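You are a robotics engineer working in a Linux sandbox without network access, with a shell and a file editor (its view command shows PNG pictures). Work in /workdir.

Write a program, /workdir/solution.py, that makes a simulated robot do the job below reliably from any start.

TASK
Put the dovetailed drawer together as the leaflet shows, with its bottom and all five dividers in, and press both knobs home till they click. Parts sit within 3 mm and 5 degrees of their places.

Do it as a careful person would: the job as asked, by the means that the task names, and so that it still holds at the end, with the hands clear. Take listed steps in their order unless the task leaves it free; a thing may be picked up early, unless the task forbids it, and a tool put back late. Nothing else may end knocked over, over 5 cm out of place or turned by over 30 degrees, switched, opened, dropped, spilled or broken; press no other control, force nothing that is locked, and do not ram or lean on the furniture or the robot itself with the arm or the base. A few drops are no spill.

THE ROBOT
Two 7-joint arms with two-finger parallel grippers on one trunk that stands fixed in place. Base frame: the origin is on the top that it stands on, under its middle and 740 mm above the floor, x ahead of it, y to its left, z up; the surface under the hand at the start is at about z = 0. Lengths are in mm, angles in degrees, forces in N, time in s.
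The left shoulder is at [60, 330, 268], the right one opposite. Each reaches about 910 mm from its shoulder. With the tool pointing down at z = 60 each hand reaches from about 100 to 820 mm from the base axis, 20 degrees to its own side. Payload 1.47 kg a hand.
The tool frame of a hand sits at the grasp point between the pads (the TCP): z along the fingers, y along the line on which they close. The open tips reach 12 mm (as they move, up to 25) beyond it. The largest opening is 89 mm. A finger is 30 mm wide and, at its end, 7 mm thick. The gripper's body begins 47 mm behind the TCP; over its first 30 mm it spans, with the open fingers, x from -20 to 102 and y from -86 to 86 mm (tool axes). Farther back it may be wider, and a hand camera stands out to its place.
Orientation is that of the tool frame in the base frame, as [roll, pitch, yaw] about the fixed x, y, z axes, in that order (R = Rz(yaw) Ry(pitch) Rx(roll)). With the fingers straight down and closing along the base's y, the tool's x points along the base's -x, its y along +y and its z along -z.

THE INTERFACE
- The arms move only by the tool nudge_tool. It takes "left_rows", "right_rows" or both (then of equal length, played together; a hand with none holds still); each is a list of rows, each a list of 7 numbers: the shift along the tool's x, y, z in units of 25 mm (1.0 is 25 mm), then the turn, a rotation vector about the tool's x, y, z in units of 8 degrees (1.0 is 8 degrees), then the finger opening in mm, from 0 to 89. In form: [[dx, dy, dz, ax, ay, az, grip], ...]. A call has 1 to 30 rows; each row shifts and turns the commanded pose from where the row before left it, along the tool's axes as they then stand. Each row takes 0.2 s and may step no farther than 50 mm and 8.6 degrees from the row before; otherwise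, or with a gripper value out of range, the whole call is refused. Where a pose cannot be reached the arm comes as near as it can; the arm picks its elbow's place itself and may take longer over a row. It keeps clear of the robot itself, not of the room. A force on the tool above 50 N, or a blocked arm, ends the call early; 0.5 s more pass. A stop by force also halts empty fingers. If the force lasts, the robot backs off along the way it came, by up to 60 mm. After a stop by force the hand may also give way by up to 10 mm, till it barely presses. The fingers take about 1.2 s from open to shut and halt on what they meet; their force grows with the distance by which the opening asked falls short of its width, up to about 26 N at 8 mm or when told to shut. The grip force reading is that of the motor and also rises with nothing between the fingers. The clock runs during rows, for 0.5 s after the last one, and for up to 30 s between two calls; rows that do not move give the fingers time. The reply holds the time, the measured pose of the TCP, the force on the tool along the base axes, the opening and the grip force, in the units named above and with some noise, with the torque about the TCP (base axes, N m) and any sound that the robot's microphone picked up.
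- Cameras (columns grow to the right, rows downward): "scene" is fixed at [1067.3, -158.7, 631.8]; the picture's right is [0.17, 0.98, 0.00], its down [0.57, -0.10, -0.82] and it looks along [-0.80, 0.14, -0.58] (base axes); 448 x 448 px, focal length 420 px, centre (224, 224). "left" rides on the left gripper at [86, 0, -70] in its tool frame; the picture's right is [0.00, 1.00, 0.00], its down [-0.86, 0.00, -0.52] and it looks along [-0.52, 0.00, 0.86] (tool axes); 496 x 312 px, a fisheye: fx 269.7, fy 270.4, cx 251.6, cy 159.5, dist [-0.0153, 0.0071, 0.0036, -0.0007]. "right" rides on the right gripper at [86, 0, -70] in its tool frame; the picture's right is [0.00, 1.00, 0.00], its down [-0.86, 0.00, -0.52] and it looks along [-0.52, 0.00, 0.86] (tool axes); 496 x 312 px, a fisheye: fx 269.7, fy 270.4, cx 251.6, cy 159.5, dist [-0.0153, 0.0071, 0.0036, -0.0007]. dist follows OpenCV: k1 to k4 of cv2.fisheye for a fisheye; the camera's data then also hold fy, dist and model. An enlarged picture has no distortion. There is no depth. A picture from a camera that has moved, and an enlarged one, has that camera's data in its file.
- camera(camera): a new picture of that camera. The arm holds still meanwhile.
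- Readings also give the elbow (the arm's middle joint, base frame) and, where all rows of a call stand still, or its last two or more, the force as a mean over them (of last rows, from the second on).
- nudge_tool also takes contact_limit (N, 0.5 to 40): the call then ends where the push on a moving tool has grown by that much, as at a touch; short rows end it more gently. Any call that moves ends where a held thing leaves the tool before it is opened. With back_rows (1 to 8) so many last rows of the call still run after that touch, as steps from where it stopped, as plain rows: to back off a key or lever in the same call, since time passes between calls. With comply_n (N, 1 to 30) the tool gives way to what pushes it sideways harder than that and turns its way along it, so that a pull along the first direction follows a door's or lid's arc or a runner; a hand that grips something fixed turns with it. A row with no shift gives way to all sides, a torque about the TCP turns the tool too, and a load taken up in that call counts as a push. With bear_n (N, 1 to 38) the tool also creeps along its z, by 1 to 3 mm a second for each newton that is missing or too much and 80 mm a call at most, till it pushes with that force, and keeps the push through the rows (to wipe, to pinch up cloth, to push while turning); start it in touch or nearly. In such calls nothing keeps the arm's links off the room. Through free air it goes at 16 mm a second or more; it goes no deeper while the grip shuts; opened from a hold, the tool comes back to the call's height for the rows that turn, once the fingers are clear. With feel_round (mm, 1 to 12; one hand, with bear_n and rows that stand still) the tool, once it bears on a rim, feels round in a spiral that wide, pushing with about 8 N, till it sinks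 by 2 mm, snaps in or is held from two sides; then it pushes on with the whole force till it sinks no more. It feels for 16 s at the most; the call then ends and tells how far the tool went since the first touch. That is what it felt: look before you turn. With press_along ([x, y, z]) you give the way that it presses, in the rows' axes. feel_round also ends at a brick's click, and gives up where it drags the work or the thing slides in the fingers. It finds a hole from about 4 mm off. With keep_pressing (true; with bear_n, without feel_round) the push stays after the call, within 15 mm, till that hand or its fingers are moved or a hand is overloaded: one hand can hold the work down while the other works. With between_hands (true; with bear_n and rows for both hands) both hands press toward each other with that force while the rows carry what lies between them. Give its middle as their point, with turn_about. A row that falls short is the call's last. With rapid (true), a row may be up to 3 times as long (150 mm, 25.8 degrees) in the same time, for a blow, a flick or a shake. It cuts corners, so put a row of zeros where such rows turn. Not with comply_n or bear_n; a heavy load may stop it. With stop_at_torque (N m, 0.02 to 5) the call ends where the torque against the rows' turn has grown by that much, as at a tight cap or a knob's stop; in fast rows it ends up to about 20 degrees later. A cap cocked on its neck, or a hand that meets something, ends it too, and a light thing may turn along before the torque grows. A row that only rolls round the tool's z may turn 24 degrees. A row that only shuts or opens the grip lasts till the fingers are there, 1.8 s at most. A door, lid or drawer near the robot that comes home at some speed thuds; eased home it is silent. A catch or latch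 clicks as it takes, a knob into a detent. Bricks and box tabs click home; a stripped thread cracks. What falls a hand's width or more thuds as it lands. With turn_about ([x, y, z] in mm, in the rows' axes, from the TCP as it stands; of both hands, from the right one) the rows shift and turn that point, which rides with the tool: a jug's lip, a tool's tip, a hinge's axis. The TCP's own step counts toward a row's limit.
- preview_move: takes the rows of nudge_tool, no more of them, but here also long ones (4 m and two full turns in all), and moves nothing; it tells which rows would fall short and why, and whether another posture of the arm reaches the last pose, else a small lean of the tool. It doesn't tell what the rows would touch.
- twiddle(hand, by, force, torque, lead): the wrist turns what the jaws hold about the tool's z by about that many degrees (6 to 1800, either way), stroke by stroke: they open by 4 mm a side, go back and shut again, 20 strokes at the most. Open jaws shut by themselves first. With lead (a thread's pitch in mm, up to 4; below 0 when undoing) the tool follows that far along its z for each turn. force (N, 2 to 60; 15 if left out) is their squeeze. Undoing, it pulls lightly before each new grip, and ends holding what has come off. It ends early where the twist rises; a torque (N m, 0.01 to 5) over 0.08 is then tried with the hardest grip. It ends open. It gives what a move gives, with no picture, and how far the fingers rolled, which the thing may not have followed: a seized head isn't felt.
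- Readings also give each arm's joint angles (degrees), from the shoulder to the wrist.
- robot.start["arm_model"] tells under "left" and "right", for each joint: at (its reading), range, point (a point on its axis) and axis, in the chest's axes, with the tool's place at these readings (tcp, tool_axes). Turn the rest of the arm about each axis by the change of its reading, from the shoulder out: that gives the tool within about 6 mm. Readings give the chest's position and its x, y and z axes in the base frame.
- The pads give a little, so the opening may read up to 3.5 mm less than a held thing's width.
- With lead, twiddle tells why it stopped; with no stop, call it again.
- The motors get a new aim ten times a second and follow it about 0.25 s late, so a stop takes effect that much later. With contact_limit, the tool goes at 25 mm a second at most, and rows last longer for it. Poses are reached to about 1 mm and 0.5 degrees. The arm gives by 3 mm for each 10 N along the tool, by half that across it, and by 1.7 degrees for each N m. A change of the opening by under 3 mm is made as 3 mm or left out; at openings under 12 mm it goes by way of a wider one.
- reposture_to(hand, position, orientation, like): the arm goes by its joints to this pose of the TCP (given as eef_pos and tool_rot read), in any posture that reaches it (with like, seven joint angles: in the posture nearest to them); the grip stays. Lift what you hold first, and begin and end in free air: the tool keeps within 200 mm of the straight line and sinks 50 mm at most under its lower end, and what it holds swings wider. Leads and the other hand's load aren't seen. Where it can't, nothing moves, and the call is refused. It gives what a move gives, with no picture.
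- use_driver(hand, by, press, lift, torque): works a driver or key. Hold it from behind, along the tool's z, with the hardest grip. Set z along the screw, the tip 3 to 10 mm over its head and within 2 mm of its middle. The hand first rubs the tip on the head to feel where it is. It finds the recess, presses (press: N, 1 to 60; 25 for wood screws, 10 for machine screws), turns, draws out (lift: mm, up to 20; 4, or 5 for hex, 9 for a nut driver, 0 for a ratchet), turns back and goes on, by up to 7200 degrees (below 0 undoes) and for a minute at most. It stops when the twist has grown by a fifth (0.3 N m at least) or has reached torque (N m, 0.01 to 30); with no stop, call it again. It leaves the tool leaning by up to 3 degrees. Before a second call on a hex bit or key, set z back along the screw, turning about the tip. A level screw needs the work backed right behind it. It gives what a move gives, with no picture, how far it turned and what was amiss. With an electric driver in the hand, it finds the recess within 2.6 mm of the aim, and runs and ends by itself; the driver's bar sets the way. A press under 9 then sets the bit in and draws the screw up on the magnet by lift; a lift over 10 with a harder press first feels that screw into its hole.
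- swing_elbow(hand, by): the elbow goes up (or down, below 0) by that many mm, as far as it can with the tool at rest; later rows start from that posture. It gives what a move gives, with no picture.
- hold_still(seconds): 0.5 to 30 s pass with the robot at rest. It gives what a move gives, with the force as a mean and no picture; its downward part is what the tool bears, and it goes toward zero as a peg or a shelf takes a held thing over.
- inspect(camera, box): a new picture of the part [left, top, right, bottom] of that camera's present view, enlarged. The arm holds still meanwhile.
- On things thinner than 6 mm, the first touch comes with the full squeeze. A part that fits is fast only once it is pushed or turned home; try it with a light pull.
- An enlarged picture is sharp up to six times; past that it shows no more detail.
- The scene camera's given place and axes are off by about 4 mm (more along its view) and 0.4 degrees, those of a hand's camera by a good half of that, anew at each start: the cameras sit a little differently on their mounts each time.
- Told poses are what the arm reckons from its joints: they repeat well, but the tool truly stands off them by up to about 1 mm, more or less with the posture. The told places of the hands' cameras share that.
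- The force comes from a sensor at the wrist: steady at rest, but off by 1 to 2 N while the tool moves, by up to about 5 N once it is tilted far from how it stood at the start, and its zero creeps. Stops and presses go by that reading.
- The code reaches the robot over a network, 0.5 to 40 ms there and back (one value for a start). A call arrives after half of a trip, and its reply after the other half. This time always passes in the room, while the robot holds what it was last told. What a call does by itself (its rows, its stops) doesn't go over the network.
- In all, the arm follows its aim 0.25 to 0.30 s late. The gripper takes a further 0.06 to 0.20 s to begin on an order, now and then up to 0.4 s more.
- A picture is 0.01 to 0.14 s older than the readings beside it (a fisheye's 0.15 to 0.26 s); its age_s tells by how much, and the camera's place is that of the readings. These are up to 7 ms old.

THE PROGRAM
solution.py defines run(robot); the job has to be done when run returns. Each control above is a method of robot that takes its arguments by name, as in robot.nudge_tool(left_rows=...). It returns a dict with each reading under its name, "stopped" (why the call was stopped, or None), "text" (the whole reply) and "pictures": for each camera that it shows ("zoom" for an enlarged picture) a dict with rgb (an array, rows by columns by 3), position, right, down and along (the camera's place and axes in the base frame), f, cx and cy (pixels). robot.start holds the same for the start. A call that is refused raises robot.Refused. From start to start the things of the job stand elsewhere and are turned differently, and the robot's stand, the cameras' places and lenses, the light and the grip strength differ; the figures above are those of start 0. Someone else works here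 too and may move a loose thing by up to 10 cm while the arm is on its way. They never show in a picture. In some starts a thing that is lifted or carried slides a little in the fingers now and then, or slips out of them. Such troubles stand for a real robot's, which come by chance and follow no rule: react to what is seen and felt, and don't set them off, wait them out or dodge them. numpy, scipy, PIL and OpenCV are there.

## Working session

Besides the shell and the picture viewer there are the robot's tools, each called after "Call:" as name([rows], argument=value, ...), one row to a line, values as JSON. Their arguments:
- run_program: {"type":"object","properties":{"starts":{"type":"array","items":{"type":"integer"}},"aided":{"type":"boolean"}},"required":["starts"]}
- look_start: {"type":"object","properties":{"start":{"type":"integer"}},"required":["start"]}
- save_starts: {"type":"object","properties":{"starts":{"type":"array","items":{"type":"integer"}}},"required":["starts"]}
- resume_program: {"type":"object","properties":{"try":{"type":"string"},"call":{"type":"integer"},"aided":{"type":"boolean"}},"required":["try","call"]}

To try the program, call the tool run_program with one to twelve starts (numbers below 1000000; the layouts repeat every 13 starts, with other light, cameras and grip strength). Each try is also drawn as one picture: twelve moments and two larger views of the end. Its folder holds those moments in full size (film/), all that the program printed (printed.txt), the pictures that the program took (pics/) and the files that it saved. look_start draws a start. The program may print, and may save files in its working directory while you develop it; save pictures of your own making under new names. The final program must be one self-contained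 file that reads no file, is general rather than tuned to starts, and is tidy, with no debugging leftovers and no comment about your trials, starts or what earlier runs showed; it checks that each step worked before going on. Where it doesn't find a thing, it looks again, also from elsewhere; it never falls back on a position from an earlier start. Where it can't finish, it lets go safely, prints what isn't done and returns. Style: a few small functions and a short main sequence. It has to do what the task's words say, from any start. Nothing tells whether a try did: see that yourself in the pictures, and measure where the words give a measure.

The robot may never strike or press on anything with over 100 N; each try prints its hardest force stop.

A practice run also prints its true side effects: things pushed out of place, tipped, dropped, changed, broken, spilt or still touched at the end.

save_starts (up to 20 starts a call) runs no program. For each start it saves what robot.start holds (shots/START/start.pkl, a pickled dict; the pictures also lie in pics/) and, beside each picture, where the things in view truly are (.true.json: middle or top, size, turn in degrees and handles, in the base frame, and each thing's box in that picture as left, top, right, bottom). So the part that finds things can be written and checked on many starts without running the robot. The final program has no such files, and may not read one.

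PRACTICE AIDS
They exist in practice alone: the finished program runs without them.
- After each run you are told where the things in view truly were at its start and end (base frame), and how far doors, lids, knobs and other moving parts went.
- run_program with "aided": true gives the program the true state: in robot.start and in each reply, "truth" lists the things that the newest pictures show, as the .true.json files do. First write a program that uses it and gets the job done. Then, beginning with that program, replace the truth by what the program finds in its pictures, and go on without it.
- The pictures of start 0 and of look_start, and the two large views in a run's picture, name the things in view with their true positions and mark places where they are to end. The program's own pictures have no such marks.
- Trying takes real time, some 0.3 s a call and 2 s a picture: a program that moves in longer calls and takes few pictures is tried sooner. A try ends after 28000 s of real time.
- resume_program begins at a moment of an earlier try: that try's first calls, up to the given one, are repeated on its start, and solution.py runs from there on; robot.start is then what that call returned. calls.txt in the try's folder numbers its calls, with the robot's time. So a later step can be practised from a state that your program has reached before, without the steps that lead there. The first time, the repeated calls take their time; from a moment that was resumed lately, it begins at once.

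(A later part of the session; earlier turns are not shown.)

```bash
cd /workdir; cat src/j_hands.py src/k_fit.py
```

```text
# ---------------------------------------------------------------- handling

def in_hand(part):
    """How unsure the pose of a part between the fingers is."""
    return (1.5, 0.7, 1.5, 0, 4, 2) if part.name == "knob" else (2, 1, 2, 0.3, 1, 0.3)


def spot(arm, part, search):
    """Measure where a loose part stands."""
    before, upright = part.local, part.world()[2, 2]
    rise, enough = (0.7, SURE) if abs(upright) > 0.5 else (0, 0.8 * SURE)
    unsure = {"knob": (3, 3, rise, 0, 0, 10), "bottom": (3, 1.5, rise, 3, 0, 1)}.get(part.name, (3, 3, rise, 0.3, 0, 1.5))
    if refit(arm.look(*ends(part, (1 + upright) / 2)), arm.cell.bodies, {part: unsure}, search)[part] < enough:
        part.local = before
        raise Trouble(f"the {part.name} is not where it was")


def close_on(arm, part, hold):
    """Go the last way in to a hold, and shut the fingers on the part."""
    T = part.world() @ hold
    arm.move(T @ pose(z=-30))
    if not arm.move(T, step=3, contact_limit=5) and gap(T, arm.hand.local)[0] > 3:
        raise Trouble(f"the fingers meet something on their way to the {part.name}")
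    offset = arm.steer(T, along=T[:3, 2])
    arm.move(grip=0, wait=1)
    if abs(arm.opening - span(part, hold)) > (6 if part.name == "knob" else 3.5):
        raise Trouble(f"the fingers have missed the {part.name}")
    return offset


def take(arm, part):
    """Note that the part is now between the fingers, which have centred it."""
    part.attach(arm.hand)
    if abs(part.local[1, 0]) < 0.7:
        across, square = part.local[:3, 1 + np.argmax(abs(part.local[1, 1:3]))], np.eye(4)
        square[:3, :3] = Rotation.align_vectors([(0, np.sign(across[1]), 0)], [across])[0].as_matrix()
        part.local = pose(y=-apply(square @ part.local, part.middle)[1]) @ square @ part.local
    part.pivot, arm.held = pose(z=-14) @ part.local, part


def let_go(arm, parent=None):
    part, arm.held = arm.held, None
    part.attach(parent)
    part.pivot = Knob.LYING if part.name == "knob" else pose(72, 0, -10) if "side" in part.name and parent else np.eye(4)
    arm.move(grip=arm.opening + 12, wait=1)


def pick(arm, part, hold):
    """Take the part and lift it."""
    way, opening = way_up(part, hold)
    arm.move(grip=opening, wait=1)
    arm.cell.go(arm, way, opening)
    spot(arm, part, 8)
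    arm.move(part.world() @ hold @ pose(z=-36))
    spot(arm, part, 4)
    close_on(arm, part, hold)
    take(arm, part)
    clear = arm.aim @ inv(way[0]) @ way[1]
    if not (arm.move(arm.aim @ pose(z=-25), step=6) and arm.move(clear)):
        raise Trouble(f"the {part.name} does not come up")


def put_down(arm, goal):
    """Stand the held part on the table."""
    part = arm.held
    grasp = inv(part.local)
    arm.cell.go(arm, [goal @ grasp, raised(goal @ grasp, 40), backed_off(goal @ grasp)], arm.opening + 12)
    if part.name != "knob":
        refit(arm.look(*ends(part)), arm.cell.bodies, {part: in_hand(part)}, 6, part)
    T = goal @ inv(part.local)
    arm.move(backed_off(T), raised(T, 40), raised(T, 12))
    if arm.move(raised(T, -10), step=1.2, contact_limit=3):
        raise Trouble(f"the {part.name} did not meet the table")
    let_go(arm)
    part.local = goal @ pose(*(inv(goal) @ part.local)[:2, 3])
    arm.move(raised(arm.aim, 40), backed_off(arm.aim))
    spot(arm, part, 6)


def way_to_take(T):
    """The taker's poses from its grasp outward; from the last one it sees the face of the part."""
    return [T, T @ pose(z=-70), T @ pose(0, np.copysign(110, T[2, 1]), -70)]


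def meeting(giver, grasp):
    """The posture in which the giver best offers its part for this grasp of the other hand."""
    part, taker, best = giver.held, giver.other, (HOPELESS, None)
    inward, lever = -90 * np.sign(giver.chain.point[0, 1]), apply(part.pivot, part.middle)
    for place, turn, dip, roll in product(((400, 0, 300), (330, 0, 400), (470, 0, 380)), (0, 35, -35), (0, 45), range(0, 360, 90)):
        T = pose(*place, rz=inward + turn) @ pose(ry=90 + dip) @ pose(rz=roll) @ pose(*-(part.local @ grasp)[:3, 3] / 2)
        U, twist = T @ part.local @ grasp, abs(np.cross(lever, T[2, :3])[1]) / 20
        if best[0] > 4 + twist and U[1, 2] * inward < 0 and U[2, 2] < 0.1:
            cost, path = giver.plan([T, T @ pose(z=-100)], giver.opening + 12, other_q=taker.home)
            if cost + twist < best[0]:
                cost += twist + taker.plan(way_to_take(U), part.size[1] + 18, other_q=path[0])[0]
                best = min(best, (cost, path[0]), key=lambda entry: entry[0])
    return best[1]


def hand_over(giver, grasp):
    """Pass the held part to the other hand."""
    part, taker, cell = giver.held, giver.other, giver.cell
    if (part.local @ grasp)[2, 2] > 0.5:  # the bottom is alike at both edges: count the free one as its top
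        part.local, part.pivot = (T @ pose(z=part.size[2], rx=180) for T in (part.local, part.pivot))
    cell.rest(taker)
    posture, opening = meeting(giver, grasp), part.size[1] + 18
    if posture is None or not giver.swing(posture):
        raise Trouble(f"the hands cannot meet with the {part.name}")
    taker.move(grip=opening, wait=1)
    cell.go(taker, way_to_take(part.world() @ grasp), opening)
    for back, search in ((70, 8), (36, 4), (36, 3)):
        if refit(taker.look(*ends(part)), cell.bodies, {part: (2, 2, 2, 0.5, 1, 0.5)}, search, part)[part] < SURE:
            raise Trouble(f"the {taker.name} hand does not see the {part.name}")
        taker.move(part.world() @ grasp @ pose(z=-back))
    close_on(taker, part, grasp)
    let_go(giver)
    take(taker, part)
    giver.move(giver.aim @ pose(z=-100))


# ---------------------------------------------------------------- fitting a part into the drawer

def entry(part):
    """The shift from its seat at which the part is just clear of the drawer."""
    return np.array({"bottom": (0, 150, 0), "knob": (0, -15, 0)}.get(part.name, (0, 0, 66 - part.seat[2, 3])))


def guide(kit, part, y):
    """The drawer's pose as it counts for the part at this distance from the front: the sides may splay or sag."""
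    if part in kit.sides + kit.knobs:
        return kit.drawer.world()
    frames, y = [side.world() @ inv(side.seat) for side in kit.sides], np.clip(y, 0, 144)
    a, b = (apply(T, (x, y, 10)) for T, x in zip(frames, (-SIDE_X, SIDE_X)))
    weights = (1, np.inf) if part.name in ("bottom", "short divider") else (np.inf, 1)
    T = pose(*(a + b) / 2)
    T[:3, :3] = Rotation.align_vectors([b - a, frames[0][:3, 1] + frames[1][:3, 1]], np.eye(3)[:2], weights)[0].as_matrix()
    return T @ pose(0, -y, -10)


def misfit(kit, part, seat):
    """How far each corner of the part is from its place; the corners that a side carries count from that side."""
    places, carriers = apply(seat, part.corners()), [side.world() @ inv(side.seat) for side in kit.sides]
    frames = [kit.drawer.world()] * 2 if part in kit.sides + kit.knobs else carriers
    return np.where(places[:, :1] < 0, *[apply(inv(T) @ part.world(), part.corners()) for T in frames]) - places


def sight(arm, kit, search, spots=(), loose=None):
    """Measure the drawer, and a held or loose part, in the same pictures; with the other hand's too if it looks on."""
    tipped, views = kit.drawer.parent is not None, arm.look(*spots)
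    free = {kit.drawer: (1.5, 1.5, 1.5, 0.7, 0.4, 0.5) if tipped else (1.5, 1.5, 0.7, 0, 0, 0.5)}
    if arm.other.watching:
        free[arm.other.witness] = 1.5, 1.5, 1.5, 0.3, 0.3, 0.3
        views += arm.other.look(*spots, camera=arm.other.witness)
    for side in kit.sides:
        if side.parent is kit.drawer:
            free[side] = (0, 0, 1.5, 0.3, 1, 0.7) if tipped else (0, 0, 0, 0, 0, 0.2 if kit.back.parent is kit.drawer else 0.7)
    if loose:
        free[loose] = 0.5, 0.5, 2, 0, 1, 0.3
    if arm.held:
        free[arm.held] = in_hand(arm.held)
    before = {side: side.local for side in kit.sides if side.parent is kit.drawer and side is not loose}
    seen = refit(views, arm.cell.bodies, free, search, arm.held, [kit.front, arm.held, loose])
    for side in before:
        if gap(side.local, side.seat)[1] > 3.5:
            side.local = before[side]
    if arm.held and seen[arm.held] < SURE:
        raise Trouble(f"the {arm.held.name} is not to be seen between the fingers")
    if max(seen.get(board, 0) for board in kit.boards if board.parent is kit.drawer) < SURE:
        raise Trouble("the drawer is not where it was")
    if loose and seen[loose] < SURE:
        loose.attach(None)
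        raise Trouble(f"the {loose.name} is not in its seat")


class Corners:
    """Leads the two corners of a held sheet in by feel, one after the other, so gently that it does not turn in the fingers."""

    TOUCH = 0.9
    TRIES = (0, 0), (0, 1.3), (0, -1.3), (1, 0.6), (1, -0.6), (1, 2.4), (1, -2.4), (2, 1.5), (2, 0), (1, 3.6), (1, -3.6)

    def __init__(self, line):
        self.arm, self.length, self.depth = line.arm, line.part.size[0], 16 if line.part.name == "bottom" else 10
        self.frame = line.place(line.start) @ inv(line.part.seat) @ line.seat
        self.tool = inv(self.frame) @ self.arm.aim
        self.shifts, self.loads = np.zeros((2, 2, 3))  # of each corner: along the sheet, through it and outward
        self.arm.move(wait=3)
        self.zero = np.array([self.arm.force, self.arm.torque])

    def step(self):
        """Bring the corners to their shifts, and feel the load on each."""
        _, swing, lean = np.degrees((self.shifts[1] - self.shifts[0]) / self.length)
        T = self.frame @ pose(*self.shifts.mean(0), ry=-lean, rz=swing) @ self.tool
        if not self.arm.move(T, wait=3) or gap(T, self.arm.hand.local)[0] > 4:
            self.arm.refused.append(self.arm.q)
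            raise Trouble(f"the {self.arm.name} arm does not follow")
        force, torque = ([self.arm.force, self.arm.torque] - self.zero) @ self.frame[:3, :3]
        moment = torque + np.cross(apply(inv(self.frame), self.arm.hand.local[:3, 3]), force)
        self.loads = force / 2 + np.outer((-1, 1), np.cross(moment, (1, 0, 0))) / self.length
        print("CORNER", self.shifts.ravel(), self.loads.ravel())

    def enter(self, k):
        """Lead corner k in; where it is stopped, lift it off and try a little to one side, or away from its end."""
        start, depth = self.shifts[k, :2].copy(), self.depth
        for inward, across in self.TRIES:
            self.shifts[:, 0], self.shifts[k:, 1] = start[0] + inward * (-1) ** k, start[1] + across
            self.step()
            while self.loads[:, 2].sum() < self.TOUCH:
                if self.shifts[k, 2] <= -depth:
                    return True
                self.shifts[k, 2] -= 1
                self.step()
            depth = max(depth, 4 - self.shifts[k, 2])
            if depth > self.depth + 8:
                break
            self.shifts[k, 2] += 2.5
            self.step()
        return False

    def lead_in(self, first, second, across):
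        """Returns whether both corners are in. Each comes so far inside its end's place: the first makes room for the second."""
        self.shifts[:, :2] = first, across
        if not self.enter(0):
            return False
        for shift in np.linspace(self.shifts[0, 0], -second, 7)[1:]:
            if self.loads[:, 0].sum() < self.TOUCH:
                self.shifts[:, 0] = shift
                self.step()
        if not self.enter(1):
            return False
        self.shifts[:, 2] = self.shifts[:, 2].min()
        for _ in range(4):
            self.shifts[:, 0] += np.clip(0.3 * self.loads[:, 0].sum() - 0.3 * self.shifts[0, 0], -0.7, 0.7)
            self.shifts[:, 1] += 0.4 * self.loads[:, 1]
            self.step()
        return True


class Insertion:
    """The line along which the held part goes into its seat; places on it count in mm before the seat."""

    def __init__(self, arm, kit, seat):
        self.arm, self.kit, self.seat, self.part = arm, kit, seat, arm.held
        self.start = norm(entry(self.part))
        self.out = entry(self.part) / self.start
        if not arm.move(self.place(self.start + 12) @ inv(self.part.local), step=5, contact_limit=7):
            raise Trouble(f"the {self.part.name} meets something on its way")

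    def place(self, before):
        T = pose(*self.out * before) @ self.seat
        return guide(self.kit, self.part, T[1, 3]) @ T

    def outward(self):
        return (self.place(1) - self.place(0))[:3, 3]

    def standing(self):
        """How far before its seat each corner of the part is, and how far the worst is off its line."""
        errors = misfit(self.kit, self.part, self.seat)
        return errors @ self.out, abs(errors - np.outer(errors @ self.out, self.out)).max()

    def go(self, before, step, **options):
        """Move straight along the line, till the part's foremost corner is so far before its seat."""
        return self.arm.move(pose(*self.outward() * (before - self.standing()[0].min())) @ self.arm.aim, step=step, **options)

    def line_up(self):
        """Stand the part just before the entry, by what the cameras see of both."""
        for search in (4, 0, 0):
            sight(self.arm, self.kit, search, ends(self.part, 0))
            lead = apply(self.part.local, (29, 0, 0) if self.part in self.kit.knobs else (0, 0, 0))
            T = self.place(self.start) @ inv(self.part.local)
            change = norm(apply(T, lead) - apply(self.arm.hand.local, lead))
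            self.arm.steer(T, lead, self.outward())
            if change < 1.5 and not search:
                break

    def feel(self):
        """Bear lightly where the part has caught, and go from side to side. Returns whether it has sunk."""
        caught = self.standing()[0].mean()
        for along, width in ((0, 1.6), (0, 2.4), (1, 2.4), (0, 3.2)):
            T = self.arm.aim
            self.arm.move(T @ pose(along, width), T @ pose(-along, -width), T, step=0.45, bear_n=3)
            print("FEEL", round(caught, 1), self.standing()[0].mean().round(1), self.arm.force)
            if self.standing()[0].mean() < caught - 2:
                return True
        return False

    def push(self):
        """Go on to the seat, and look. Returns whether the part got there."""
        knob = self.part in self.kit.knobs
        for _ in range(2 if knob else 3):
            self.go(-8, 1.2, contact_limit=10 if knob else 5)
            sight(self.arm, self.kit, 4, ends(self.part))
            left, astray = self.standing()
            print("LEFT", self.part.name, left[[0, 4]], astray.round(1))
            if max(left.mean() + 0.5, astray) < {"bottom": 7, "knob": 6}.get(self.part.name, 3.5):
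                return True
            if not (knob or self.feel()):
                break
        return False

    def slide_home(self):
        """Bring the lined-up part into its seat and let go of it; where it catches, back out and line it up afresh."""
        spread = norm(np.subtract(*[apply(side.world(), (76, 0, 10)) for side in self.kit.sides])) - 2 * SIDE_X
        insets = {"bottom": (2.4 - spread / 2, 1.5 - spread / 2, 0.6), "long divider": (0.8, 1.2, 0),
                  "short divider": (1.5, 1.9, 0)}.get(self.part.name)
        try:
            for tries_left in range(1 if self.part is self.kit.bottom else 3)[::-1]:
                if (insets is None or Corners(self).lead_in(*insets)) and self.push():
                    let_go(self.arm, self.kit.drawer)
                    return self.assume_home()
                if tries_left:
                    self.go(self.start + 4, 4)
                    self.line_up()
            raise Trouble(f"the {self.part.name} does not go in")
        finally:
            if self.arm.held:
                self.go(self.start + 15, 4)

    def assume_home(self):
        self.part.local = inv(self.kit.drawer.world()) @ self.place(0)

    def make_sure(self):
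        """Look whether the board that was let go is home; where an end stands out, press it with the shut fingers."""
        arm, part = self.arm, self.part
        arm.move(arm.aim @ pose(z=-60), step=10)
        above = arm.aim
        for _ in range(4):
            sight(arm, self.kit, 4, ends(part), part)
            proud, astray = self.standing()
            print("PROUD", part.name, proud[[1, 5]], astray.round(1))
            if proud.max() < 2.2 and astray < 4.5:
                return self.assume_home()
            flip = 0 if above[:3, 0] @ part.world()[:3, 0] < 0 else 180
            T = part.world() @ pose(0.55 * part.corners()[np.argmax(proud), 0], 0, part.size[2] + 25, rz=flip) @ DOWN
            arm.move(T @ pose(z=-8), grip=0, wait=4)
            arm.move(T @ pose(z=proud.max() + 6), step=1.2, contact_limit=12)
            arm.move(T @ pose(z=-8), above)
            self.assume_home()
        part.attach(None)
        raise Trouble(f"the {part.name} does not go home")
```

```bash
cd /workdir; cat src/l_steps.py; cat dev/trace.py dev/drop.py
```

```text
# ---------------------------------------------------------------- the steps of the leaflet

def fetch(cell, kit, part):
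    """Get the part into a hand that can bring it to its seat."""
    def plan():
        bodies = [b for b in cell.bodies if b is not part]
        picks = [(0, arm, inv(part.local)) for arm in cell.arms if arm.held is part] or ways_to_pick(cell, part, bodies)
        return best_way(cell, kit, kit.drawer.world(), part, bodies, picks)

    if part.world()[0, 3] < -2000 or kit.drawer.local is LOST:
        raise Trouble(f"the {'drawer' if kit.drawer.local is LOST else part.name} is not to be seen")
    way = plan()
    if way.cost > 20 and part in kit.knobs and part.parent is None:
        relay(cell, kit, part)
        way = plan()
    if way.arm is None:
        raise Trouble(f"no arm can bring the {part.name} to its place")
    if not way.picker.held:
        pick(way.picker, part, way.hold)
    if way.picker is not way.arm:
        hand_over(way.picker, way.grasp)
    return way


def free_places(cell, kit, part, arm):
    """Places on the table with room for the part, handy for this arm, and the bodies that are in the way there."""
    site = Body("site", boxes=[((-116, -75, 0), (116, 150, 62))], local=kit.drawer.world())
    others = [p for p in cell.parts if p is not part] + [site]
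    spots = cell.ground.SPOTS[::4, ::4].reshape(-1, 3)
    lack = np.maximum(part.size[0] / 2 + 30 - cell.ground.at(free_room(cell, others), spots), 0)
    order = np.argsort(10 * lack + norm(spots - (380, 0.4 * arm.chain.point[0, 1], 0), axis=1))
    places = [pose(*spot, rz=yaw_of(site.local) + 90 + yaw) for spot in spots[order[:8]] for yaw in (0, 60, -60)]
    return places, others + [cell.stand, cell.top]


def relay(cell, kit, knob):
    """Lay a knob at a free spot from which it can be taken to its hole."""
    upright = grasps(knob)[0]
    user = best_way(cell, kit, kit.drawer.world(), knob, [cell.stand, cell.top], [(0, arm, upright) for arm in cell.arms]).arm
    places, bodies = free_places(cell, kit, knob, user or cell.arms[0])
    picks, best = ways_to_pick(cell, knob, bodies[:-3] + bodies[-2:])[:3], (HOPELESS, None, None, None)
    for goal in (place @ Knob.LYING for place in places):
        cost = lambda arm, hold: arm.plan([goal @ hold, backed_off(goal @ hold)], 50, bodies=bodies, other_q=ASIDE)[0]
        if user and picks and best[0] > 5 + picks[0][0] and (later := cost(user, upright)) < 10:
            best = min([best] + [(later + now + cost(arm, hold), arm, hold, goal) for now, arm, hold in picks], key=lambda b: b[0])
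    _, arm, hold, goal = best
    if arm is None:
        raise Trouble("a knob lies where no arm can take it")
    pick(arm, knob, hold)
    put_down(arm, goal @ hold @ knob.local)


def set_aside(cell, kit, arm):
    """Put the held part down at a free spot."""
    part = arm.held
    places, bodies = free_places(cell, kit, part, arm)
    level = raised(DOWN, -apply(DOWN @ part.local, part.corners())[:, 2].min())
    T = min((place @ level for place in places), key=lambda T: arm.plan([T, raised(T, 130)], arm.opening + 12, bodies=bodies)[0])
    put_down(arm, T @ part.local)


def stand_front(cell, kit, front):
    if front.local is not LOST and front.parent is None:
        kit.drawer.local = choose_site(cell, kit)
        for knob in kit.knobs:
            if (abs(apply(inv(kit.drawer.local), knob.world()[:3, 3])[:2] - (0, 45)) < (145, 135)).all():
                relay(cell, kit, knob)
    put_down(fetch(cell, kit, front).arm, kit.drawer.world() @ front.seat)
    kit.drawer.local = front.world() @ inv(front.seat)
    front.attach(kit.drawer)


def approach(cell, kit, part):
    """Fetch a part and line it up with its seat, while the other hand's camera looks on. Returns its line of insertion."""
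    way, site = fetch(cell, kit, part), kit.drawer.world()
    cell.go(way.arm, way_in(site, part, way.seat, inv(part.local)), part.size[1] + 6)
    sight(way.arm, kit, 6)
    line = Insertion(way.arm, kit, way.seat)
    T = line.place(0)
    if part in kit.knobs:
        cell.watch(way.arm, apply(T, (10, 0, 0)), (yaw_of(T) - 75, yaw_of(T) + 75))
    else:
        cell.watch(way.arm, T[:3, 3] * (1, 1, 0) + (0, 0, 65), (yaw_of(T) + 90, yaw_of(T) - 90))
    line.line_up()
    return line


def drop_in(cell, kit, part):
    line = approach(cell, kit, part)
    line.slide_home()
    line.make_sure()
    line.arm.move(raised(line.arm.aim, 70))


@contextmanager
def tipped_up(holder, kit, grasp):
    """Hold the drawer by its front with its rear raised, so that a hand can come level with the grooves."""
    sight(holder, kit, 5)
    site, offset = kit.drawer.world(), close_on(holder, kit.front, grasp)
    kit.drawer.attach(holder.hand)
    holder.watching, holder.held, holder.witness.local = True, kit.drawer, np.eye(4)
    arc = [offset @ tilted(site, angle) @ kit.front.seat @ grasp for angle in range(0, TILT + 1, 2)]
    try:
        if not holder.move(*arc):
            raise Trouble("the drawer cannot be tipped")
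        for side in kit.sides:
            side.local = side.local @ inv(side.pivot) @ pose(ry=2) @ side.pivot
        yield
    finally:
        holder.other.move(holder.other.aim @ pose(z=-15), raised(holder.other.aim @ pose(z=-15), 60))
        holder.move(*[T for T in arc[::-1] if gap(T, arc[0])[1] < gap(holder.aim, arc[0])[1] + 1])
        holder.watching, holder.held, kit.drawer.parent, kit.drawer.local = False, None, None, site
        for side in kit.sides:
            side.local = side.seat
        holder.move(grip=32, wait=1)
        holder.move(raised(holder.aim, 130))


def slide_in_bottom(cell, kit, bottom):
    way, site = fetch(cell, kit, bottom), kit.drawer.world()
    arm, holder = way.arm, way.arm.other
    cell.go(arm, way_in(site, bottom, way.seat, inv(bottom.local)), 12)
    holder.move(grip=36, wait=1)
    cell.go(holder, way.aid, 36, without=kit.front)
    with tipped_up(holder, kit, inv(site @ kit.front.seat) @ way.aid[1]):
        for search in (6, 3):
            sight(arm, kit, search, [(apply(side.world(), (76, 0, 25)), 80) for side in kit.sides])
        line = Insertion(arm, kit, way.seat)
        line.line_up()
        line.slide_home()
        arm.move(arm.aim @ pose(z=-45), step=10)
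    bottom.local = way.seat
    sight(holder, kit, 5)


def brace(arm, kit, knob):
    """Stand the shut fingers behind the back, in line with the knob."""
    site, T = kit.drawer.local, backing(knob.seat[0, 3])
    arm.move(grip=0, wait=1)
    arm.cell.go(arm, [site @ T, raised(site @ T, 130)], 0, without=kit.back)
    sight(arm, kit, 4)
    T, kit.drawer.local = kit.drawer.local @ T, site
    arm.move(raised(T, 60) @ pose(x=4))
    if not arm.move(T @ pose(x=4), step=4, contact_limit=6):
        raise Trouble("there is no room behind the drawer")
    arm.move(T)


def press(arm, kit, knob):
    """Press the knob that sits in its hole with the shut fingers, till it clicks."""
    site = kit.drawer.world()
    for force in (24, 32, 38, 38):
        arm.move(site @ pressing(knob, 14), step=4)
        if arm.clicked:
            break
        arm.move(grip=0, wait=1)
        if arm.move(site @ pressing(knob, -6 - 0.8 * force), step=1.5, contact_limit=force) and norm(arm.force) < 8:
            knob.attach(None)
            raise Trouble("a knob is not in its hole")
        print("KNOB", force, arm.clicked, (inv(site @ pressing(knob, 0)) @ arm.hand.local)[:3, 3])
    knob.pressed = arm.clicked
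    for hand, back, up in ((arm, 10, 110), (arm.other, 6, 130)):
        hand.move(hand.aim @ pose(back), raised(hand.aim @ pose(back), up))


def set_knob(cell, kit, knob):
    """Put the knob in its hole and press it home, against the other hand."""
    line = approach(cell, kit, knob)
    brace(line.arm.other, kit, knob)
    line.arm.clicked = False
    line.slide_home()
    press(line.arm, kit, knob)


def press_again(cell, kit, knob):
    """Press home a knob that has been left in its hole."""
    site, bodies = kit.drawer.world(), [b for b in cell.bodies if b is not knob]
    arm = best_way(cell, kit, site, knob, bodies, [(0, a, grasps(knob)[0]) for a in cell.arms]).arm or cell.arms[0]
    brace(arm.other, kit, knob)
    cell.go(arm, [site @ pressing(knob, 0), site @ pressing(knob, 14), raised(site @ pressing(knob, 14), 110)], 0, alone=False)
    sight(arm, kit, 5)
    arm.move(kit.drawer.world() @ pressing(knob, 14))
    arm.clicked = False
    press(arm, kit, knob)


# ---------------------------------------------------------------- the job

def leaflet(kit):
    """The steps in their order, each with its part."""
    return ([(stand_front, kit.front)] + [(drop_in, side) for side in kit.sides] + [(slide_in_bottom, kit.bottom)]
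            + [(drop_in, part) for part in [kit.back] + kit.dividers] + [(set_knob, knob) for knob in kit.knobs])


def assemble(cell, kit):
    """Do the steps that are still to be done."""
    for step, part in leaflet(kit):
        if part.parent is not kit.drawer:
            step(cell, kit, part)
        elif part in kit.knobs and not part.pressed:
            press_again(cell, kit, part)


def stand_clear(cell):
    """Draw both hands back from the work, and rest the arms."""
    for arm in sorted(cell.arms, key=lambda arm: arm.held is not None):
        if not arm.held and arm.grip < arm.opening - 3:
            arm.move(grip=min(arm.opening + 12, 89), wait=1)
        if arm.aim[2, 3] < 170 or arm.aim[2, 2] > -0.5:
            arm.move(arm.aim @ pose(z=-100), step=15)
    for arm in sorted(cell.arms, key=lambda arm: -arm.aim[2, 3]):
        cell.rest(arm)


def prepare(cell, kit, setbacks):
    """Make ready for another go: a held part gets a few tries, else everything is looked for afresh."""
    if setbacks:
        stand_clear(cell)
    for arm in cell.arms:
        if arm.held and arm.held is not kit.bottom and setbacks[-3:] == [arm.held] * 3:
            set_aside(cell, kit, arm)
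    if not any(arm.held for arm in cell.arms):
        take_stock(cell, kit)


def finish(cell, kit):
    """Put down what is still held, take the hands clear and say what is not done."""
    for _ in range(3):
        try:
            stand_clear(cell)
            for arm in (arm for arm in cell.arms if arm.held):
                set_aside(cell, kit, arm)
                cell.rest(arm)
            break
        except (Trouble, cell.robot.Refused) as trouble:
            print(f"Setback: {trouble}.")
    missing = [p.name for _, p in leaflet(kit) if p.parent is not kit.drawer or p in kit.knobs and not p.pressed]
    print(f"Not done: {', '.join(missing)}." if missing else "The drawer is together, and both knobs are home.")


def run(robot):
    cell, kit, setbacks = Cell(robot), Kit(), []
    while len(setbacks) < 10:
        try:
            prepare(cell, kit, setbacks)
            assemble(cell, kit)
            break
        except (Trouble, robot.Refused) as trouble:
            print(f"Setback: {trouble}.")
            setbacks.append(cell.arms[0].held or cell.arms[1].held)
    finish(cell, kit)


# ---- development tracing
import glob, pickle, time, traceback, builtins
np.set_printoptions(precision=1, suppress=True, linewidth=200)
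def six(T): return np.r_[T[:3,3],angles_of(T)]
class Spy:
    def __init__(s,robot,n=0): s.r=robot; s.n=n; s.start=robot.start; s.Refused=robot.Refused; s.seen=[]; s.last=s.start; s.t=0
    def __getattr__(s,tool):
        def f(**a):
            s.n+=1
            try: r=getattr(s.r,tool)(**a)
            except s.Refused as e: s.n-=1; log('REFUSED',tool,e,np.array(a.get('like',0)),np.array(s.last[a.get('hand','left')+'_joint angles']),a.get('hand'),np.array(s.last[('right' if a.get('hand')=='left' else 'left')+'_joint angles'])); raise
            s.t=r.get('time',s.t); s.last=r if 'time' in r else s.last
            for k,p in (r.get('pictures') or {}).items(): p['file']=f'{s.n:03d}_{k}'
            if r.get('truth') and tool=='camera': s.seen=r['truth']
            if tool in('nudge_tool','reposture_to'):
                h=a.get('hand') or ('left' if 'left_rows' in a else 'right')
                extra={k:v for k,v in r.items() if 'sound' in k or 'heard' in k}
                rows=a.get(h+'_rows',[])
                log(f"   {tool[:5]} {h[0]} n{len(rows)} lim{a.get('contact_limit')} pos {np.array(r[h+'_eef_pos'])} rot {np.array(r[h+'_tool_rot'])} F {np.array(r[h+'_ft_force'])} M {r[h+'_ft_torque']} o {r[h+'_opening']} q {np.array(r[h+'_joint angles']).round().astype(int)}",r['stopped'] or '',extra or '',[l for l in r['text'].split('\n') if not l.startswith(('time','left_','right_','stops so far','chest','left joints','right joints'))] or '')
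            return r
        return f
LOG=open('log.txt','w'); FITS=[]; DEV={}
def log(*a): builtins.print(DEV['spy'].n,f"{DEV['spy'].t:.0f}s",*a,file=LOG,flush=True)
def say(*a): log(*a); builtins.print(*a)
def print(*a): (say if str(a[0]).startswith(('Setback','Not done','The drawer')) else log)(*a,*([f"@{DEV['spy'].n}"] if str(a[0]).startswith('Setback') else []))
def everything(): return DEV['kit'].parts+[DEV['kit'].drawer]+[x for a in DEV['cell'].arms for x in(a.hand,a.camera,a.witness)]
def snapshot():
    B=everything(); return [(b.local,None if b.parent is None else B.index(b.parent),b.pivot,b.boxes) for b in B]
TRUE={'front':'oak drawer front','left side':'left drawer side','right side':'right drawer side','back':'drawer back','bottom':'plywood drawer bottom','knob':'walnut knob'}
def versus(b):
    ts=[t for t in getattr(DEV['spy'],'seen',[]) if t['name']==TRUE.get(b.name,b.name)]
    if not ts: return ''
    W=b.world(); c=apply(W,(11,0,0) if b.name=='knob' else b.middle); t=min(ts,key=lambda t:norm(c-t['centre']))
    return f"err {W[:3,:3].T@(c-t['centre'])} yaw {(yaw_of(W)-t['yaw']+45)%90-45:.1f} tilt {t['tilt']}"
_fit=fit
def fit(views,bodies,free,search=0,shown=None):
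    if not DEV.get('on'): return _fit(views,bodies,free,search,shown)
    B=everything(); before=snapshot(); old={b:b.local for b in free}; r=_fit(views,bodies,free,search,shown)
    FITS.append(dict(views=[({k:v for k,v in w.picture.items() if k!='rgb'},B.index(w.camera),{B.index(h):T for h,T in w.hands.items()}) for w in views],before=before,after=snapshot(),free={B.index(b):u for b,u in free.items()},search=search,n=DEV['spy'].n))
    if len(free)==1 and tuple(list(free.values())[0])==(3,1,3,0.3,3,0.3): FITS.pop(); return r
    log(f'FIT#{len(FITS)-1}',len(views),'views;',*[f'{b.name}: moved {six(b.pivot@inv(old[b])@b.local@inv(b.pivot))};' for b in free])
    for b,v in r.items(): log(f'       {b.name} {share(v):.2f}',versus(b))
    return r
def traced(name):
    f=globals()[name]
    def g(*a,**k):
        tag=[x.name for x in a if isinstance(x,(Body,Arm))]
        if name in STEPS:
            DEV['on']=True; c=DEV['cell']
            pickle.dump(dict(n=DEV['spy'].n,bodies=snapshot(),arms=[(x.aim,x.grip,x.mount,x.home,x.camera.table_tones) for x in c.arms],q=[x.q for x in c.arms],pressed=[k.pressed for k in DEV['kit'].knobs]),open(f"state_{DEV['spy'].n}.pkl",'wb'))
            if not DEV.get('g'): DEV['g']=1; pickle.dump({k:v.astype(np.float32) if v.dtype==float else v for k,v in c.ground.__dict__.items()},open(f"ground_{DEV['spy'].n}.pkl",'wb'))
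        if name=='take_stock': DEV['on']=False; DEV['g']=0
        log('>>',name,*tag); r=f(*a,**k); log('<<',name,*tag,r if isinstance(r,(bool,np.bool_)) else ''); return r
    globals()[name]=g
STEPS=[n for n in('stand_front','drop_in','slide_in_bottom','set_knob','press_again') if n in globals()]
for _n in STEPS+[n for n in('take_stock','choose_site','pick','put_down','hand_over','meeting','relay','set_aside','stand_clear','finish') if n in globals()]: traced(_n)
_plan,_route=Arm.plan,Arm.route
def route(s,goal,attempt=0):
    t=time.process_time(); r=_route(s,goal,attempt)
    if r is None or len(r)>2: log('ROUTE',s.name,attempt,None if r is None else len(r),s.q.round(),goal.round(),f'{time.process_time()-t:.1f}s',*([s.clashes(np.linspace(s.q,goal,9),s.opening,s.held,margin=30).round().astype(int).tolist()] if r is None else []))
    return r
Arm.route=route
_go=Cell.go
def go(s,arm,poses,opening,**k):
    try: return _go(s,arm,poses,opening,**k)
    except Trouble:
        B=[b for b in s.bodies if b is not k.get('without')]
        for oq in (ASIDE,None):
            cost,path=arm.plan(poses,opening,bodies=B,other_q=oq); log('GOFAIL',oq,cost,*([] if path is None else [arm.clashes(path,opening,bodies=B,other_q=oq).max(1),path[-1],six(poses[0])]))
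        raise
Cell.go=go
_prep=prepare
def prepare(c,k,s):
    if len(s)>DEV.get('max',6): raise SystemError('too many setbacks')
    return _prep(c,k,s)
_Cell,_Kit,_run=Cell,Kit,run
def Cell(r): DEV['cell']=_Cell(r); return DEV['cell']
def Kit(): DEV['kit']=_Kit(); return DEV['kit']
def resumed(robot):
    cell,kit=Cell(robot),Kit(); cell.parts=kit.parts; D=f'/workdir/runs/{RESUME[0]}'
    S=pickle.load(open(f'{D}/state_{RESUME[1]}.pkl','rb')); B=everything()
    for b,(T,p,pv,bx) in zip(B,S['bodies']): b.local,b.parent,b.pivot=T,None if p is None else B[p],pv
    for a,s in zip(cell.arms,S['arms']): a.aim,a.grip,a.mount,a.home,a.camera.table_tones=s
    cell.ground.__dict__.update({k:v.astype(float) if v.dtype==np.float32 else v for k,v in pickle.load(open(max([f for f in glob.glob(D+'/ground_*.pkl') if int(f.split('_')[-1][:-4])<=RESUME[1]] or [D+'/ground.pkl'],key=lambda f:(len(f),f)),'rb')).items()})
    for k,p in zip(kit.knobs,S.get('pressed',(0,0))): k.pressed=p
    for b in B:
        if b.local[0,3]<-2900: b.local=LOST
    cell.call('hold_still',seconds=0.5); cell.choose_homes()
    _p=prepare; globals().update(Cell=lambda r:cell,Kit=lambda:kit,prepare=lambda c,k,s:s and _p(c,k,s)); _run(robot)
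def run(robot):
    DEV['spy']=Spy(robot)
    if 'RESUME' in globals(): DEV['spy'].start=DEV['spy'].last=pickle.load(open(f'/workdir/runs/{RESUME[0]}/start.pkl','rb')); DEV['spy'].n=RESUME[1]
    pickle.dump(DEV['spy'].start,open('start.pkl','wb'))
    try: (resumed if 'RESUME' in globals() else _run)(DEV['spy'])
    except Exception as e: say('ENDED',DEV['spy'].n,repr(e)); log(traceback.format_exc())
    c=DEV['cell']; pickle.dump(FITS,open('fits.pkl','wb'))
    pickle.dump([({k:v for k,v in w.picture.items() if k!='rgb'},w.camera.parent.name,{b.name:T for b,T in w.hands.items()},np.packbits(w.own)) for w in c.views],open('views.pkl','wb'))
    builtins.print('calls',DEV['spy'].n,'t',DEV['spy'].t)
# ---- practice: drop one part per start, at a chosen phase of its carry
_pick2,_take_posture=pick,Arm.take_posture
def drop_now(arm):
    p=arm.held; say('DROP',p.name,DEV['spy'].n,apply(p.world(),p.middle))
    arm.cell.call('nudge_tool',**{arm.name+'_rows':[[0,0,0,0,0,0,arm.opening+7]]*2}); DEV['drop']=None
    arm.cell.call('nudge_tool',**{arm.name+'_rows':[[0,0,0,0,0,0,arm.opening]]*2})
    arm.move(grip=0,wait=3)
    arm.check_hold()
def pick(arm,part,hold):
    _pick2(arm,part,hold)
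    if 'drop' not in DEV: DEV['drop']=DROPS[DEV['layout']]
    if DEV['drop'] and part is DEV['kit'].parts[DEV['drop'][0]] and DEV['drop'][1]==0: drop_now(arm)
def take_posture(s,q):
    d=DEV.get('drop')
    if d and s.held is DEV['kit'].parts[d[0]]:
        a=s.held.__dict__.setdefault('origin',s.aim[:2,3].copy()); b=apply(DEV['kit'].drawer.world(),(0,60,0))[:2]
        for u in np.linspace(0,1,11):
            qq=s.q+u*(q-s.q); P=s.chain.links(qq[None])[0,7,:2,3]
            if norm(P-b)<max((1-d[1])*norm(a-b),50):
                if u>0: _take_posture(s,qq)
                drop_now(s)
    return _take_posture(s,q)
Arm.take_posture=take_posture
_ts=take_stock
def take_stock(c,k):
    _ts(c,k)
    if 'layout' not in DEV:
        F=apply(k.front.world(),k.front.middle)[:2]
        DEV['layout']=int(np.argmin(norm(np.array(FRONTS)-F,axis=1)))
    else:
        say('STOCK',DEV['spy'].n,[p.name for p in k.parts if p.world()[0,3]<-2000])
FRONTS=[(326,-101),(238,-87),(200,-56),(205,-61),(147,-53),(204,-128),(230,-92),(150,-67),(292,240),(179,-53),(236,-123),(208,-66),(142,-50)]
# index in kit.parts: 5 bottom, 6-7 long, 8-10 short
DROPS=[(6,0.5),(5,0),(5,0.5),(6,0),(6,0),(7,1),(8,0),(9,0.5),(8,1),(7,0),(10,0),(6,1),(5,1)]
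DEV['max']=2
_leaflet=leaflet
def leaflet(kit):
    L=_leaflet(kit)
    if 'layout' not in DEV: return L
    i=[p for _,p in L].index(kit.parts[DROPS[DEV['layout']][0]])
    return L[:i+1]
```

```bash
cd /workdir; grep -n -E "Setback|LOCATE|>> take_stock|<< take_stock" runs/040_start117/log.txt | cut -c1-220 | sed -n 1,90p; ls runs/040_start117 runs/040_start117/film
```

```text
1:0 0s >> take_stock
41:68 112s LOCATE rack [154.1  87.6] 0.9 ['r 0.90 368', 'r 0.23 -182', 'r 0.90 373', 'r 0.90 373']
46:76 130s LOCATE front [ 326.2 -100.2] 0.99 ['f 0.99 172', 'f 0.54 35', 'f 0.99 173', 'f 0.99 173']
51:84 153s LOCATE back [611.9 104.1] 0.82 ['b 0.82 189', 'b 0.82 187', 'b 0.81 184', 'b 0.81 184']
58:94 174s LOCATE left side [407.7  83.8] 0.91 ['l 0.91 149', 'r 0.56 52', 'r 0.56 36', 'l 0.92 150', 'r 0.56 55']
63:102 183s LOCATE right side [541.6  59.8] 0.94 ['r 0.94 157', 'r 0.42 -16', 'r 0.93 154', 'r 0.93 154']
67:108 218s LOCATE knob [ 255.2 -181. ] 0.97 ['k 0.97 119', 'k 0.97 119', 'k 0.96 117', 'k 0.97 118', 'k 0.97 118']
72:115 228s LOCATE knob [ 536.1 -163.3] 0.97 ['k 0.97 121', 'k 0.97 120', 'k 0.96 118', 'k 0.97 120']
73:115 228s << take_stock 
904:803 1049s Setback: the short divider has slipped out of the right hand. @803
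909:805 1053s >> take_stock
944:870 1175s LOCATE drawer [ 341. -138.] 0.84 ['d 0.84 417', 'd 0.83 415', 'd 0.31 -160', 'd 0.83 414']
951:879 1192s LOCATE rack [152.7  89.3] 1.0 ['r 1.00 52', 'r 0.98 50', 'r 0.98 50']
957:887 1206s LOCATE short divider [ 315.  -235.9] 0.28 ['s 0.28 -37', 's 0.27 -40', 's 0.00 -102', 's 0.27 -39']
965:897 1220s LOCATE short divider [ 369.5 -233.6] 0.3 ['s 0.30 -33', 's 0.29 -36', 's 0.29 -35', 's 0.29 -35']
975:908 1236s LOCATE short divider [ 356.7 -157.6] 0.22 ['s 0.22 -51', 's 0.22 -51', 's 0.22 -51', 's 0.22 -51']
980:916 1244s LOCATE short divider [166.4  65. ] 0.38 ['s 0.38 -15', 's 0.39 -12', 's 0.39 -12']
983:921 1278s LOCATE knob [340.6 120.1] 0.94 ['k 0.94 112', 'k 0.93 111', 'k 0.93 111', 'k 0.93 109', 'k 0.93 109']
989:929 1292s LOCATE knob [ 536.4 -163.4] 0.98 ['k 0.98 120', 'k 0.98 119', 'k 0.97 118', 'k 0.99 121']
993:936 1311s LOCATE short divider [298. 270.] 0.47 ['s 0.47 7', 's 0.41 -12', 's 0.39 -19', 's 0.47 5', 's 0.41 -13', 's 0.43 -5', 's 0.47 7', 's 0.42 -11', 's 0.46 2', 's 0.47 7', 's 0.46 3', 's 0.46 3', 's 0.44 -2']
996:942 1318s LOCATE short divider [529.2 -65. ] 0.28 ['s 0.28 -52', 's 0.28 -55', 's 0.28 -55', 's 0.29 -51']
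1002:951 1329s LOCATE short divider [513.7 283.5] 0.47 ['s 0.47 5', 's 0.47 5', 's 0.42 -8', 's 0.47 5', 's 0.44 -2', 's 0.45 1', 's 0.45 1', 's 0.47 5', 's 0.46 3', 's 0.48 6', 's 0.47 6', 's 0.40 -9', 's 0.44 -2']
1014:963 1356s LOCATE short divider [166.5  61.6] 0.22 ['s 0.22 -49', 's 0.22 -50', 's 0.22 -50']
1015:963 1356s << take_stock 
1017:963 1356s Setback: the short divider is not to be seen. @963
1023:966 1363s >> take_stock
1057:1031 1475s LOCATE drawer [ 341.3 -138.2] 0.84 ['d 0.84 441', 'd 0.84 439', 'd 0.34 -126', 'd 0.84 440']
1060:1037 1484s LOCATE rack [208.9 -43. ] 1.0 ['r 1.00 45', 'r 1.00 45', 'r 1.00 45']
1063:1043 1490s LOCATE short divider [ 315.7 -236.5] 0.33 ['s 0.33 -26', 's 0.33 -26', 's 0.33 -27', 's 0.33 -27']
1066:1049 1494s LOCATE short divider [ 364.3 -157.3] 0.37 ['s 0.37 -18', 's 0.33 -26', 's 0.33 -26', 's 0.33 -26']
1069:1055 1498s LOCATE short divider [ 314.7 -194.8] 0.42 ['s 0.42 -7', 's 0.39 -14', 's 0.42 -7', 's 0.42 -7', 's 0.39 -11', 's 0.00 -91', 's 0.00 -44', 's 0.38 -13', 's 0.42 -6', 's 0.00 -103', 's 0.36 -19', 's 0.43 -4
1074:1063 1507s LOCATE short divider [ 371.1 -196. ] 0.39 ['s 0.39 -6', 's 0.37 -14', 's 0.46 1', 's 0.46 1']
1079:1069 1542s LOCATE knob [340.6 119.8] 0.92 ['k 0.92 106', 'k 0.92 106', 'k 0.92 105', 'k 0.92 106', 'k 0.92 106']
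1083:1075 1550s LOCATE knob [ 536.1 -163.6] 0.95 ['k 0.95 115', 'k 0.95 115', 'k 0.94 113', 'k 0.95 115']
1090:1085 1568s LOCATE short divider [162.2 142.7] 0.25 ['s 0.25 -57', 's 0.25 -58', 's 0.12 -96', 's 0.24 -59']
1098:1096 1584s LOCATE short divider [145.5  91. ] 0.21 ['s 0.21 -71', 's 0.18 -84', 's 0.15 -87', 's 0.23 -64']
1102:1103 1589s LOCATE short divider [511.4 -65.3] 0.39 ['s 0.39 -17', 's 0.36 -29', 's 0.28 -55', 's 0.40 -15']
1108:1112 1601s LOCATE short divider [106.3 166.8] 0.26 ['s 0.26 -62', 's 0.24 -68', 's 0.22 -74', 's 0.25 -66']
1111:1118 1605s LOCATE short divider [103.2 124.7] 0.16 ['s 0.16 -88', 's 0.15 -94', 's 0.14 -94', 's 0.18 -81']
1112:1118 1605s << take_stock 
1114:1118 1605s Setback: the short divider is not to be seen. @1118
1120:1121 1615s >> take_stock
1157:1189 1736s LOCATE drawer [ 341.2 -138.1] 0.85 ['d 0.85 448', 'd 0.85 447', 'd 0.34 -127', 'd 0.85 449']
1160:1195 1750s LOCATE rack [208.9 -42.7] 1.0 ['r 1.00 42', 'r 0.97 40', 'r 1.00 42', 'r 1.00 42']
1165:1203 1761s LOCATE short divider [ 314.1 -196.7] 0.25 ['s 0.25 -44', 's 0.25 -44', 's 0.25 -42', 's 0.25 -42']
1168:1209 1765s LOCATE short divider [ 370.1 -235.2] 0.27 ['s 0.27 -27', 's 0.19 -47', 's 0.33 -18', 's 0.33 -18']
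1173:1217 1773s LOCATE short divider [ 362.4 -157.2] 0.3 ['s 0.30 -34', 's 0.29 -36', 's 0.32 -30', 's 0.32 -30']
1176:1223 1776s LOCATE short divider [ 368.9 -195.7] 0.28 ['s 0.28 -37', 's 0.27 -39', 's 0.27 -41', 's 0.27 -41']
1180:1229 1812s LOCATE knob [340.5 119.8] 0.93 ['k 0.93 111', 'k 0.93 109', 'k 0.93 109', 'k 0.92 107', 'k 0.92 107']
1184:1235 1821s LOCATE knob [ 536.1 -163.4] 0.98 ['k 0.98 120', 'k 0.97 118', 'k 0.97 117', 'k 0.98 119']
1188:1242 1839s LOCATE short divider [529.1 -64.9] 0.29 ['s 0.29 -49', 's 0.29 -51', 's 0.28 -53', 's 0.29 -48']
1195:1252 1855s LOCATE short divider [159.9 146.1] 0.26 ['s 0.26 -55', 's 0.26 -55', 's 0.14 -91', 's 0.26 -54']
1203:1263 1870s LOCATE short divider [144.6  91.9] 0.23 ['s 0.23 -53', 's 0.21 -68', 's 0.20 -74', 's 0.22 -55']
1210:1273 1883s LOCATE short divider [105.9 166.5] 0.25 ['s 0.25 -65', 's 0.24 -68', 's 0.22 -76', 's 0.25 -65']
1213:1279 1889s LOCATE short divider [102.1 124.6] 0.22 ['s 0.22 -65', 's 0.19 -75', 's 0.17 -79', 's 0.18 -77']
1214:1279 1889s << take_stock 
1216:1279 1889s Setback: the short divider is not to be seen. @1279
1222:1282 1899s >> take_stock
1256:1347 2024s LOCATE drawer [ 341.3 -138.2] 0.85 ['d 0.85 453', 'd 0.85 452', 'd 0.34 -131', 'd 0.85 457']
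1259:1353 2038s LOCATE rack [209.2 -42.9] 1.0 ['r 1.00 43', 'r 1.00 42', 'r 1.00 43', 'r 1.00 43']
1262:1359 2048s LOCATE short divider [ 317.4 -236.5] 0.32 ['s 0.32 -28', 's 0.31 -30', 's 0.33 -27', 's 0.33 -27']
1265:1365 2052s LOCATE short divider [ 362.4 -157.8] 0.43 ['s 0.43 -5', 's 0.40 -11', 's 0.45 1', 's 0.45 1', 's 0.00 -22', 's 0.40 -11', 's 0.37 -17', 's 0.00 -28', 's 0.44 -2', 's 0.37 -17', 's 0.00 -35', 's 0.39 -13',
1268:1371 2056s LOCATE short divider [ 314.4 -194.7] 0.39 ['s 0.39 -13', 's 0.39 -14', 's 0.44 -2', 's 0.44 -2']
1271:1377 2060s LOCATE short divider [ 368.8 -195.4] 0.36 ['s 0.36 -20', 's 0.35 -21', 's 0.36 -21', 's 0.36 -21']
1275:1383 2096s LOCATE knob [340.6 120.2] 0.93 ['k 0.93 109', 'k 0.93 109', 'k 0.93 109', 'k 0.93 111', 'k 0.93 111']
1279:1389 2105s LOCATE knob [ 536.  -163.5] 0.99 ['k 0.99 122', 'k 0.98 121', 'k 0.98 120', 'k 0.98 120']
1286:1399 2133s LOCATE short divider [160.5 145.1] 0.27 ['s 0.27 -52', 's 0.27 -53', 's 0.13 -93', 's 0.26 -54']
1291:1406 2140s LOCATE short divider [149.7  86.1] 0.25 ['s 0.25 -55', 's 0.22 -60', 's 0.13 -93', 's 0.22 -66']
1298:1416 2154s LOCATE short divider [511.4 -65.3] 0.39 ['s 0.39 -17', 's 0.30 -48', 's 0.28 -52', 's 0.39 -18']
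1304:1425 2166s LOCATE short divider [105.6 167. ] 0.26 ['s 0.26 -61', 's 0.25 -65', 's 0.22 -76', 's 0.26 -63']
1307:1431 2171s LOCATE short divider [102.2 124.6] 0.21 ['s 0.21 -70', 's 0.21 -70', 's 0.20 -72', 's 0.21 -70']
1308:1431 2171s << take_stock 
1310:1431 2171s Setback: the short divider is not to be seen. @1431
1316:1434 2180s >> take_stock
1351:1499 2306s LOCATE drawer [ 341.1 -138. ] 0.82 ['d 0.82 400', 'd 0.81 392', 'd 0.31 -157', 'd 0.82 400']
1358:1508 2330s LOCATE rack [208.7 -43.3] 1.0 ['r 1.00 41', 'r 1.00 41', 'r 1.00 41', 'r 1.00 41']
1361:1514 2339s LOCATE short divider [ 307.9 -236. ] 0.0 ['s 0.00 0', 's 0.18 -40', 's 0.24 -47', 's 0.00 -99']
1366:1522 2348s LOCATE short divider [ 368.  -233.3] 0.27 ['s 0.27 -19', 's 0.21 -25', 's 0.00 -44', 's 0.00 -44']
1376:1533 2365s LOCATE short divider [ 356.3 -157.9] 0.22 ['s 0.22 -50', 's 0.22 -51', 's 0.24 -45', 's 0.24 -45']
1381:1540 2402s LOCATE knob [340.5 119.8] 0.93 ['k 0.93 111', 'k 0.92 110', 'k 0.92 110', 'k 0.93 111', 'k 0.93 111']
1387:1548 2416s LOCATE knob [ 536.5 -163.5] 0.98 ['k 0.98 121', 'k 0.97 120', 'k 0.97 120', 'k 0.97 120']
1391:1555 2434s LOCATE short divider [529.3 -65.1] 0.39 ['s 0.39 -18', 's 0.28 -52', 's 0.27 -55', 's 0.38 -21']
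1398:1565 2446s LOCATE short divider [159.9 145.1] 0.25 ['s 0.25 -56', 's 0.24 -60', 's 0.09 -104', 's 0.25 -57']
1408:1577 2461s LOCATE short divider [144.2  95. ] 0.26 ['s 0.26 -64', 's 0.25 -68', 's 0.23 -74', 's 0.26 -64']
1414:1586 2472s LOCATE short divider [106.3 165.7] 0.25 ['s 0.25 -64', 's 0.24 -70', 's 0.22 -76', 's 0.26 -62']
1419:1593 2479s LOCATE short divider [ 96.3 123.1] 0.22 ['s 0.22 -67', 's 0.18 -79', 's 0.12 -105', 's 0.19 -78']
1420:1593 2479s << take_stock 
1422:1593 2479s Setback: the short divider is not to be seen. @1593
1428:1596 2488s >> take_stock
1462:1661 2612s LOCATE drawer [ 341.2 -138. ] 0.87 ['d 0.87 473', 'd 0.87 472', 'd 0.34 -129', 'd 0.86 462']
runs/040_start117:
calls.txt
film
film.png
fits.pkl
ground_1118.pkl
ground_115.pkl
ground_1279.pkl
ground_1431.pkl
ground_1593.pkl
ground_1752.pkl
ground_963.pkl
log.txt
pics
printed.txt
solution.py
start.pkl
state_1118.pkl
state_115.pkl
state_1279.pkl
state_1431.pkl
state_1593.pkl
state_173.pkl
state_1752.pkl
state_248.pkl
state_323.pkl
state_468.pkl
state_546.pkl
state_660.pkl
state_784.pkl
state_963.pkl
views.pkl

runs/040_start117/film:
00_0s.png
01_47s.png
02_123s.png
03_274s.png
04_421s.png
05_649s.png
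06_891s.png
07_1168s.png
08_1472s.png
09_1835s.png
10_2257s.png
11_2771s.png
```

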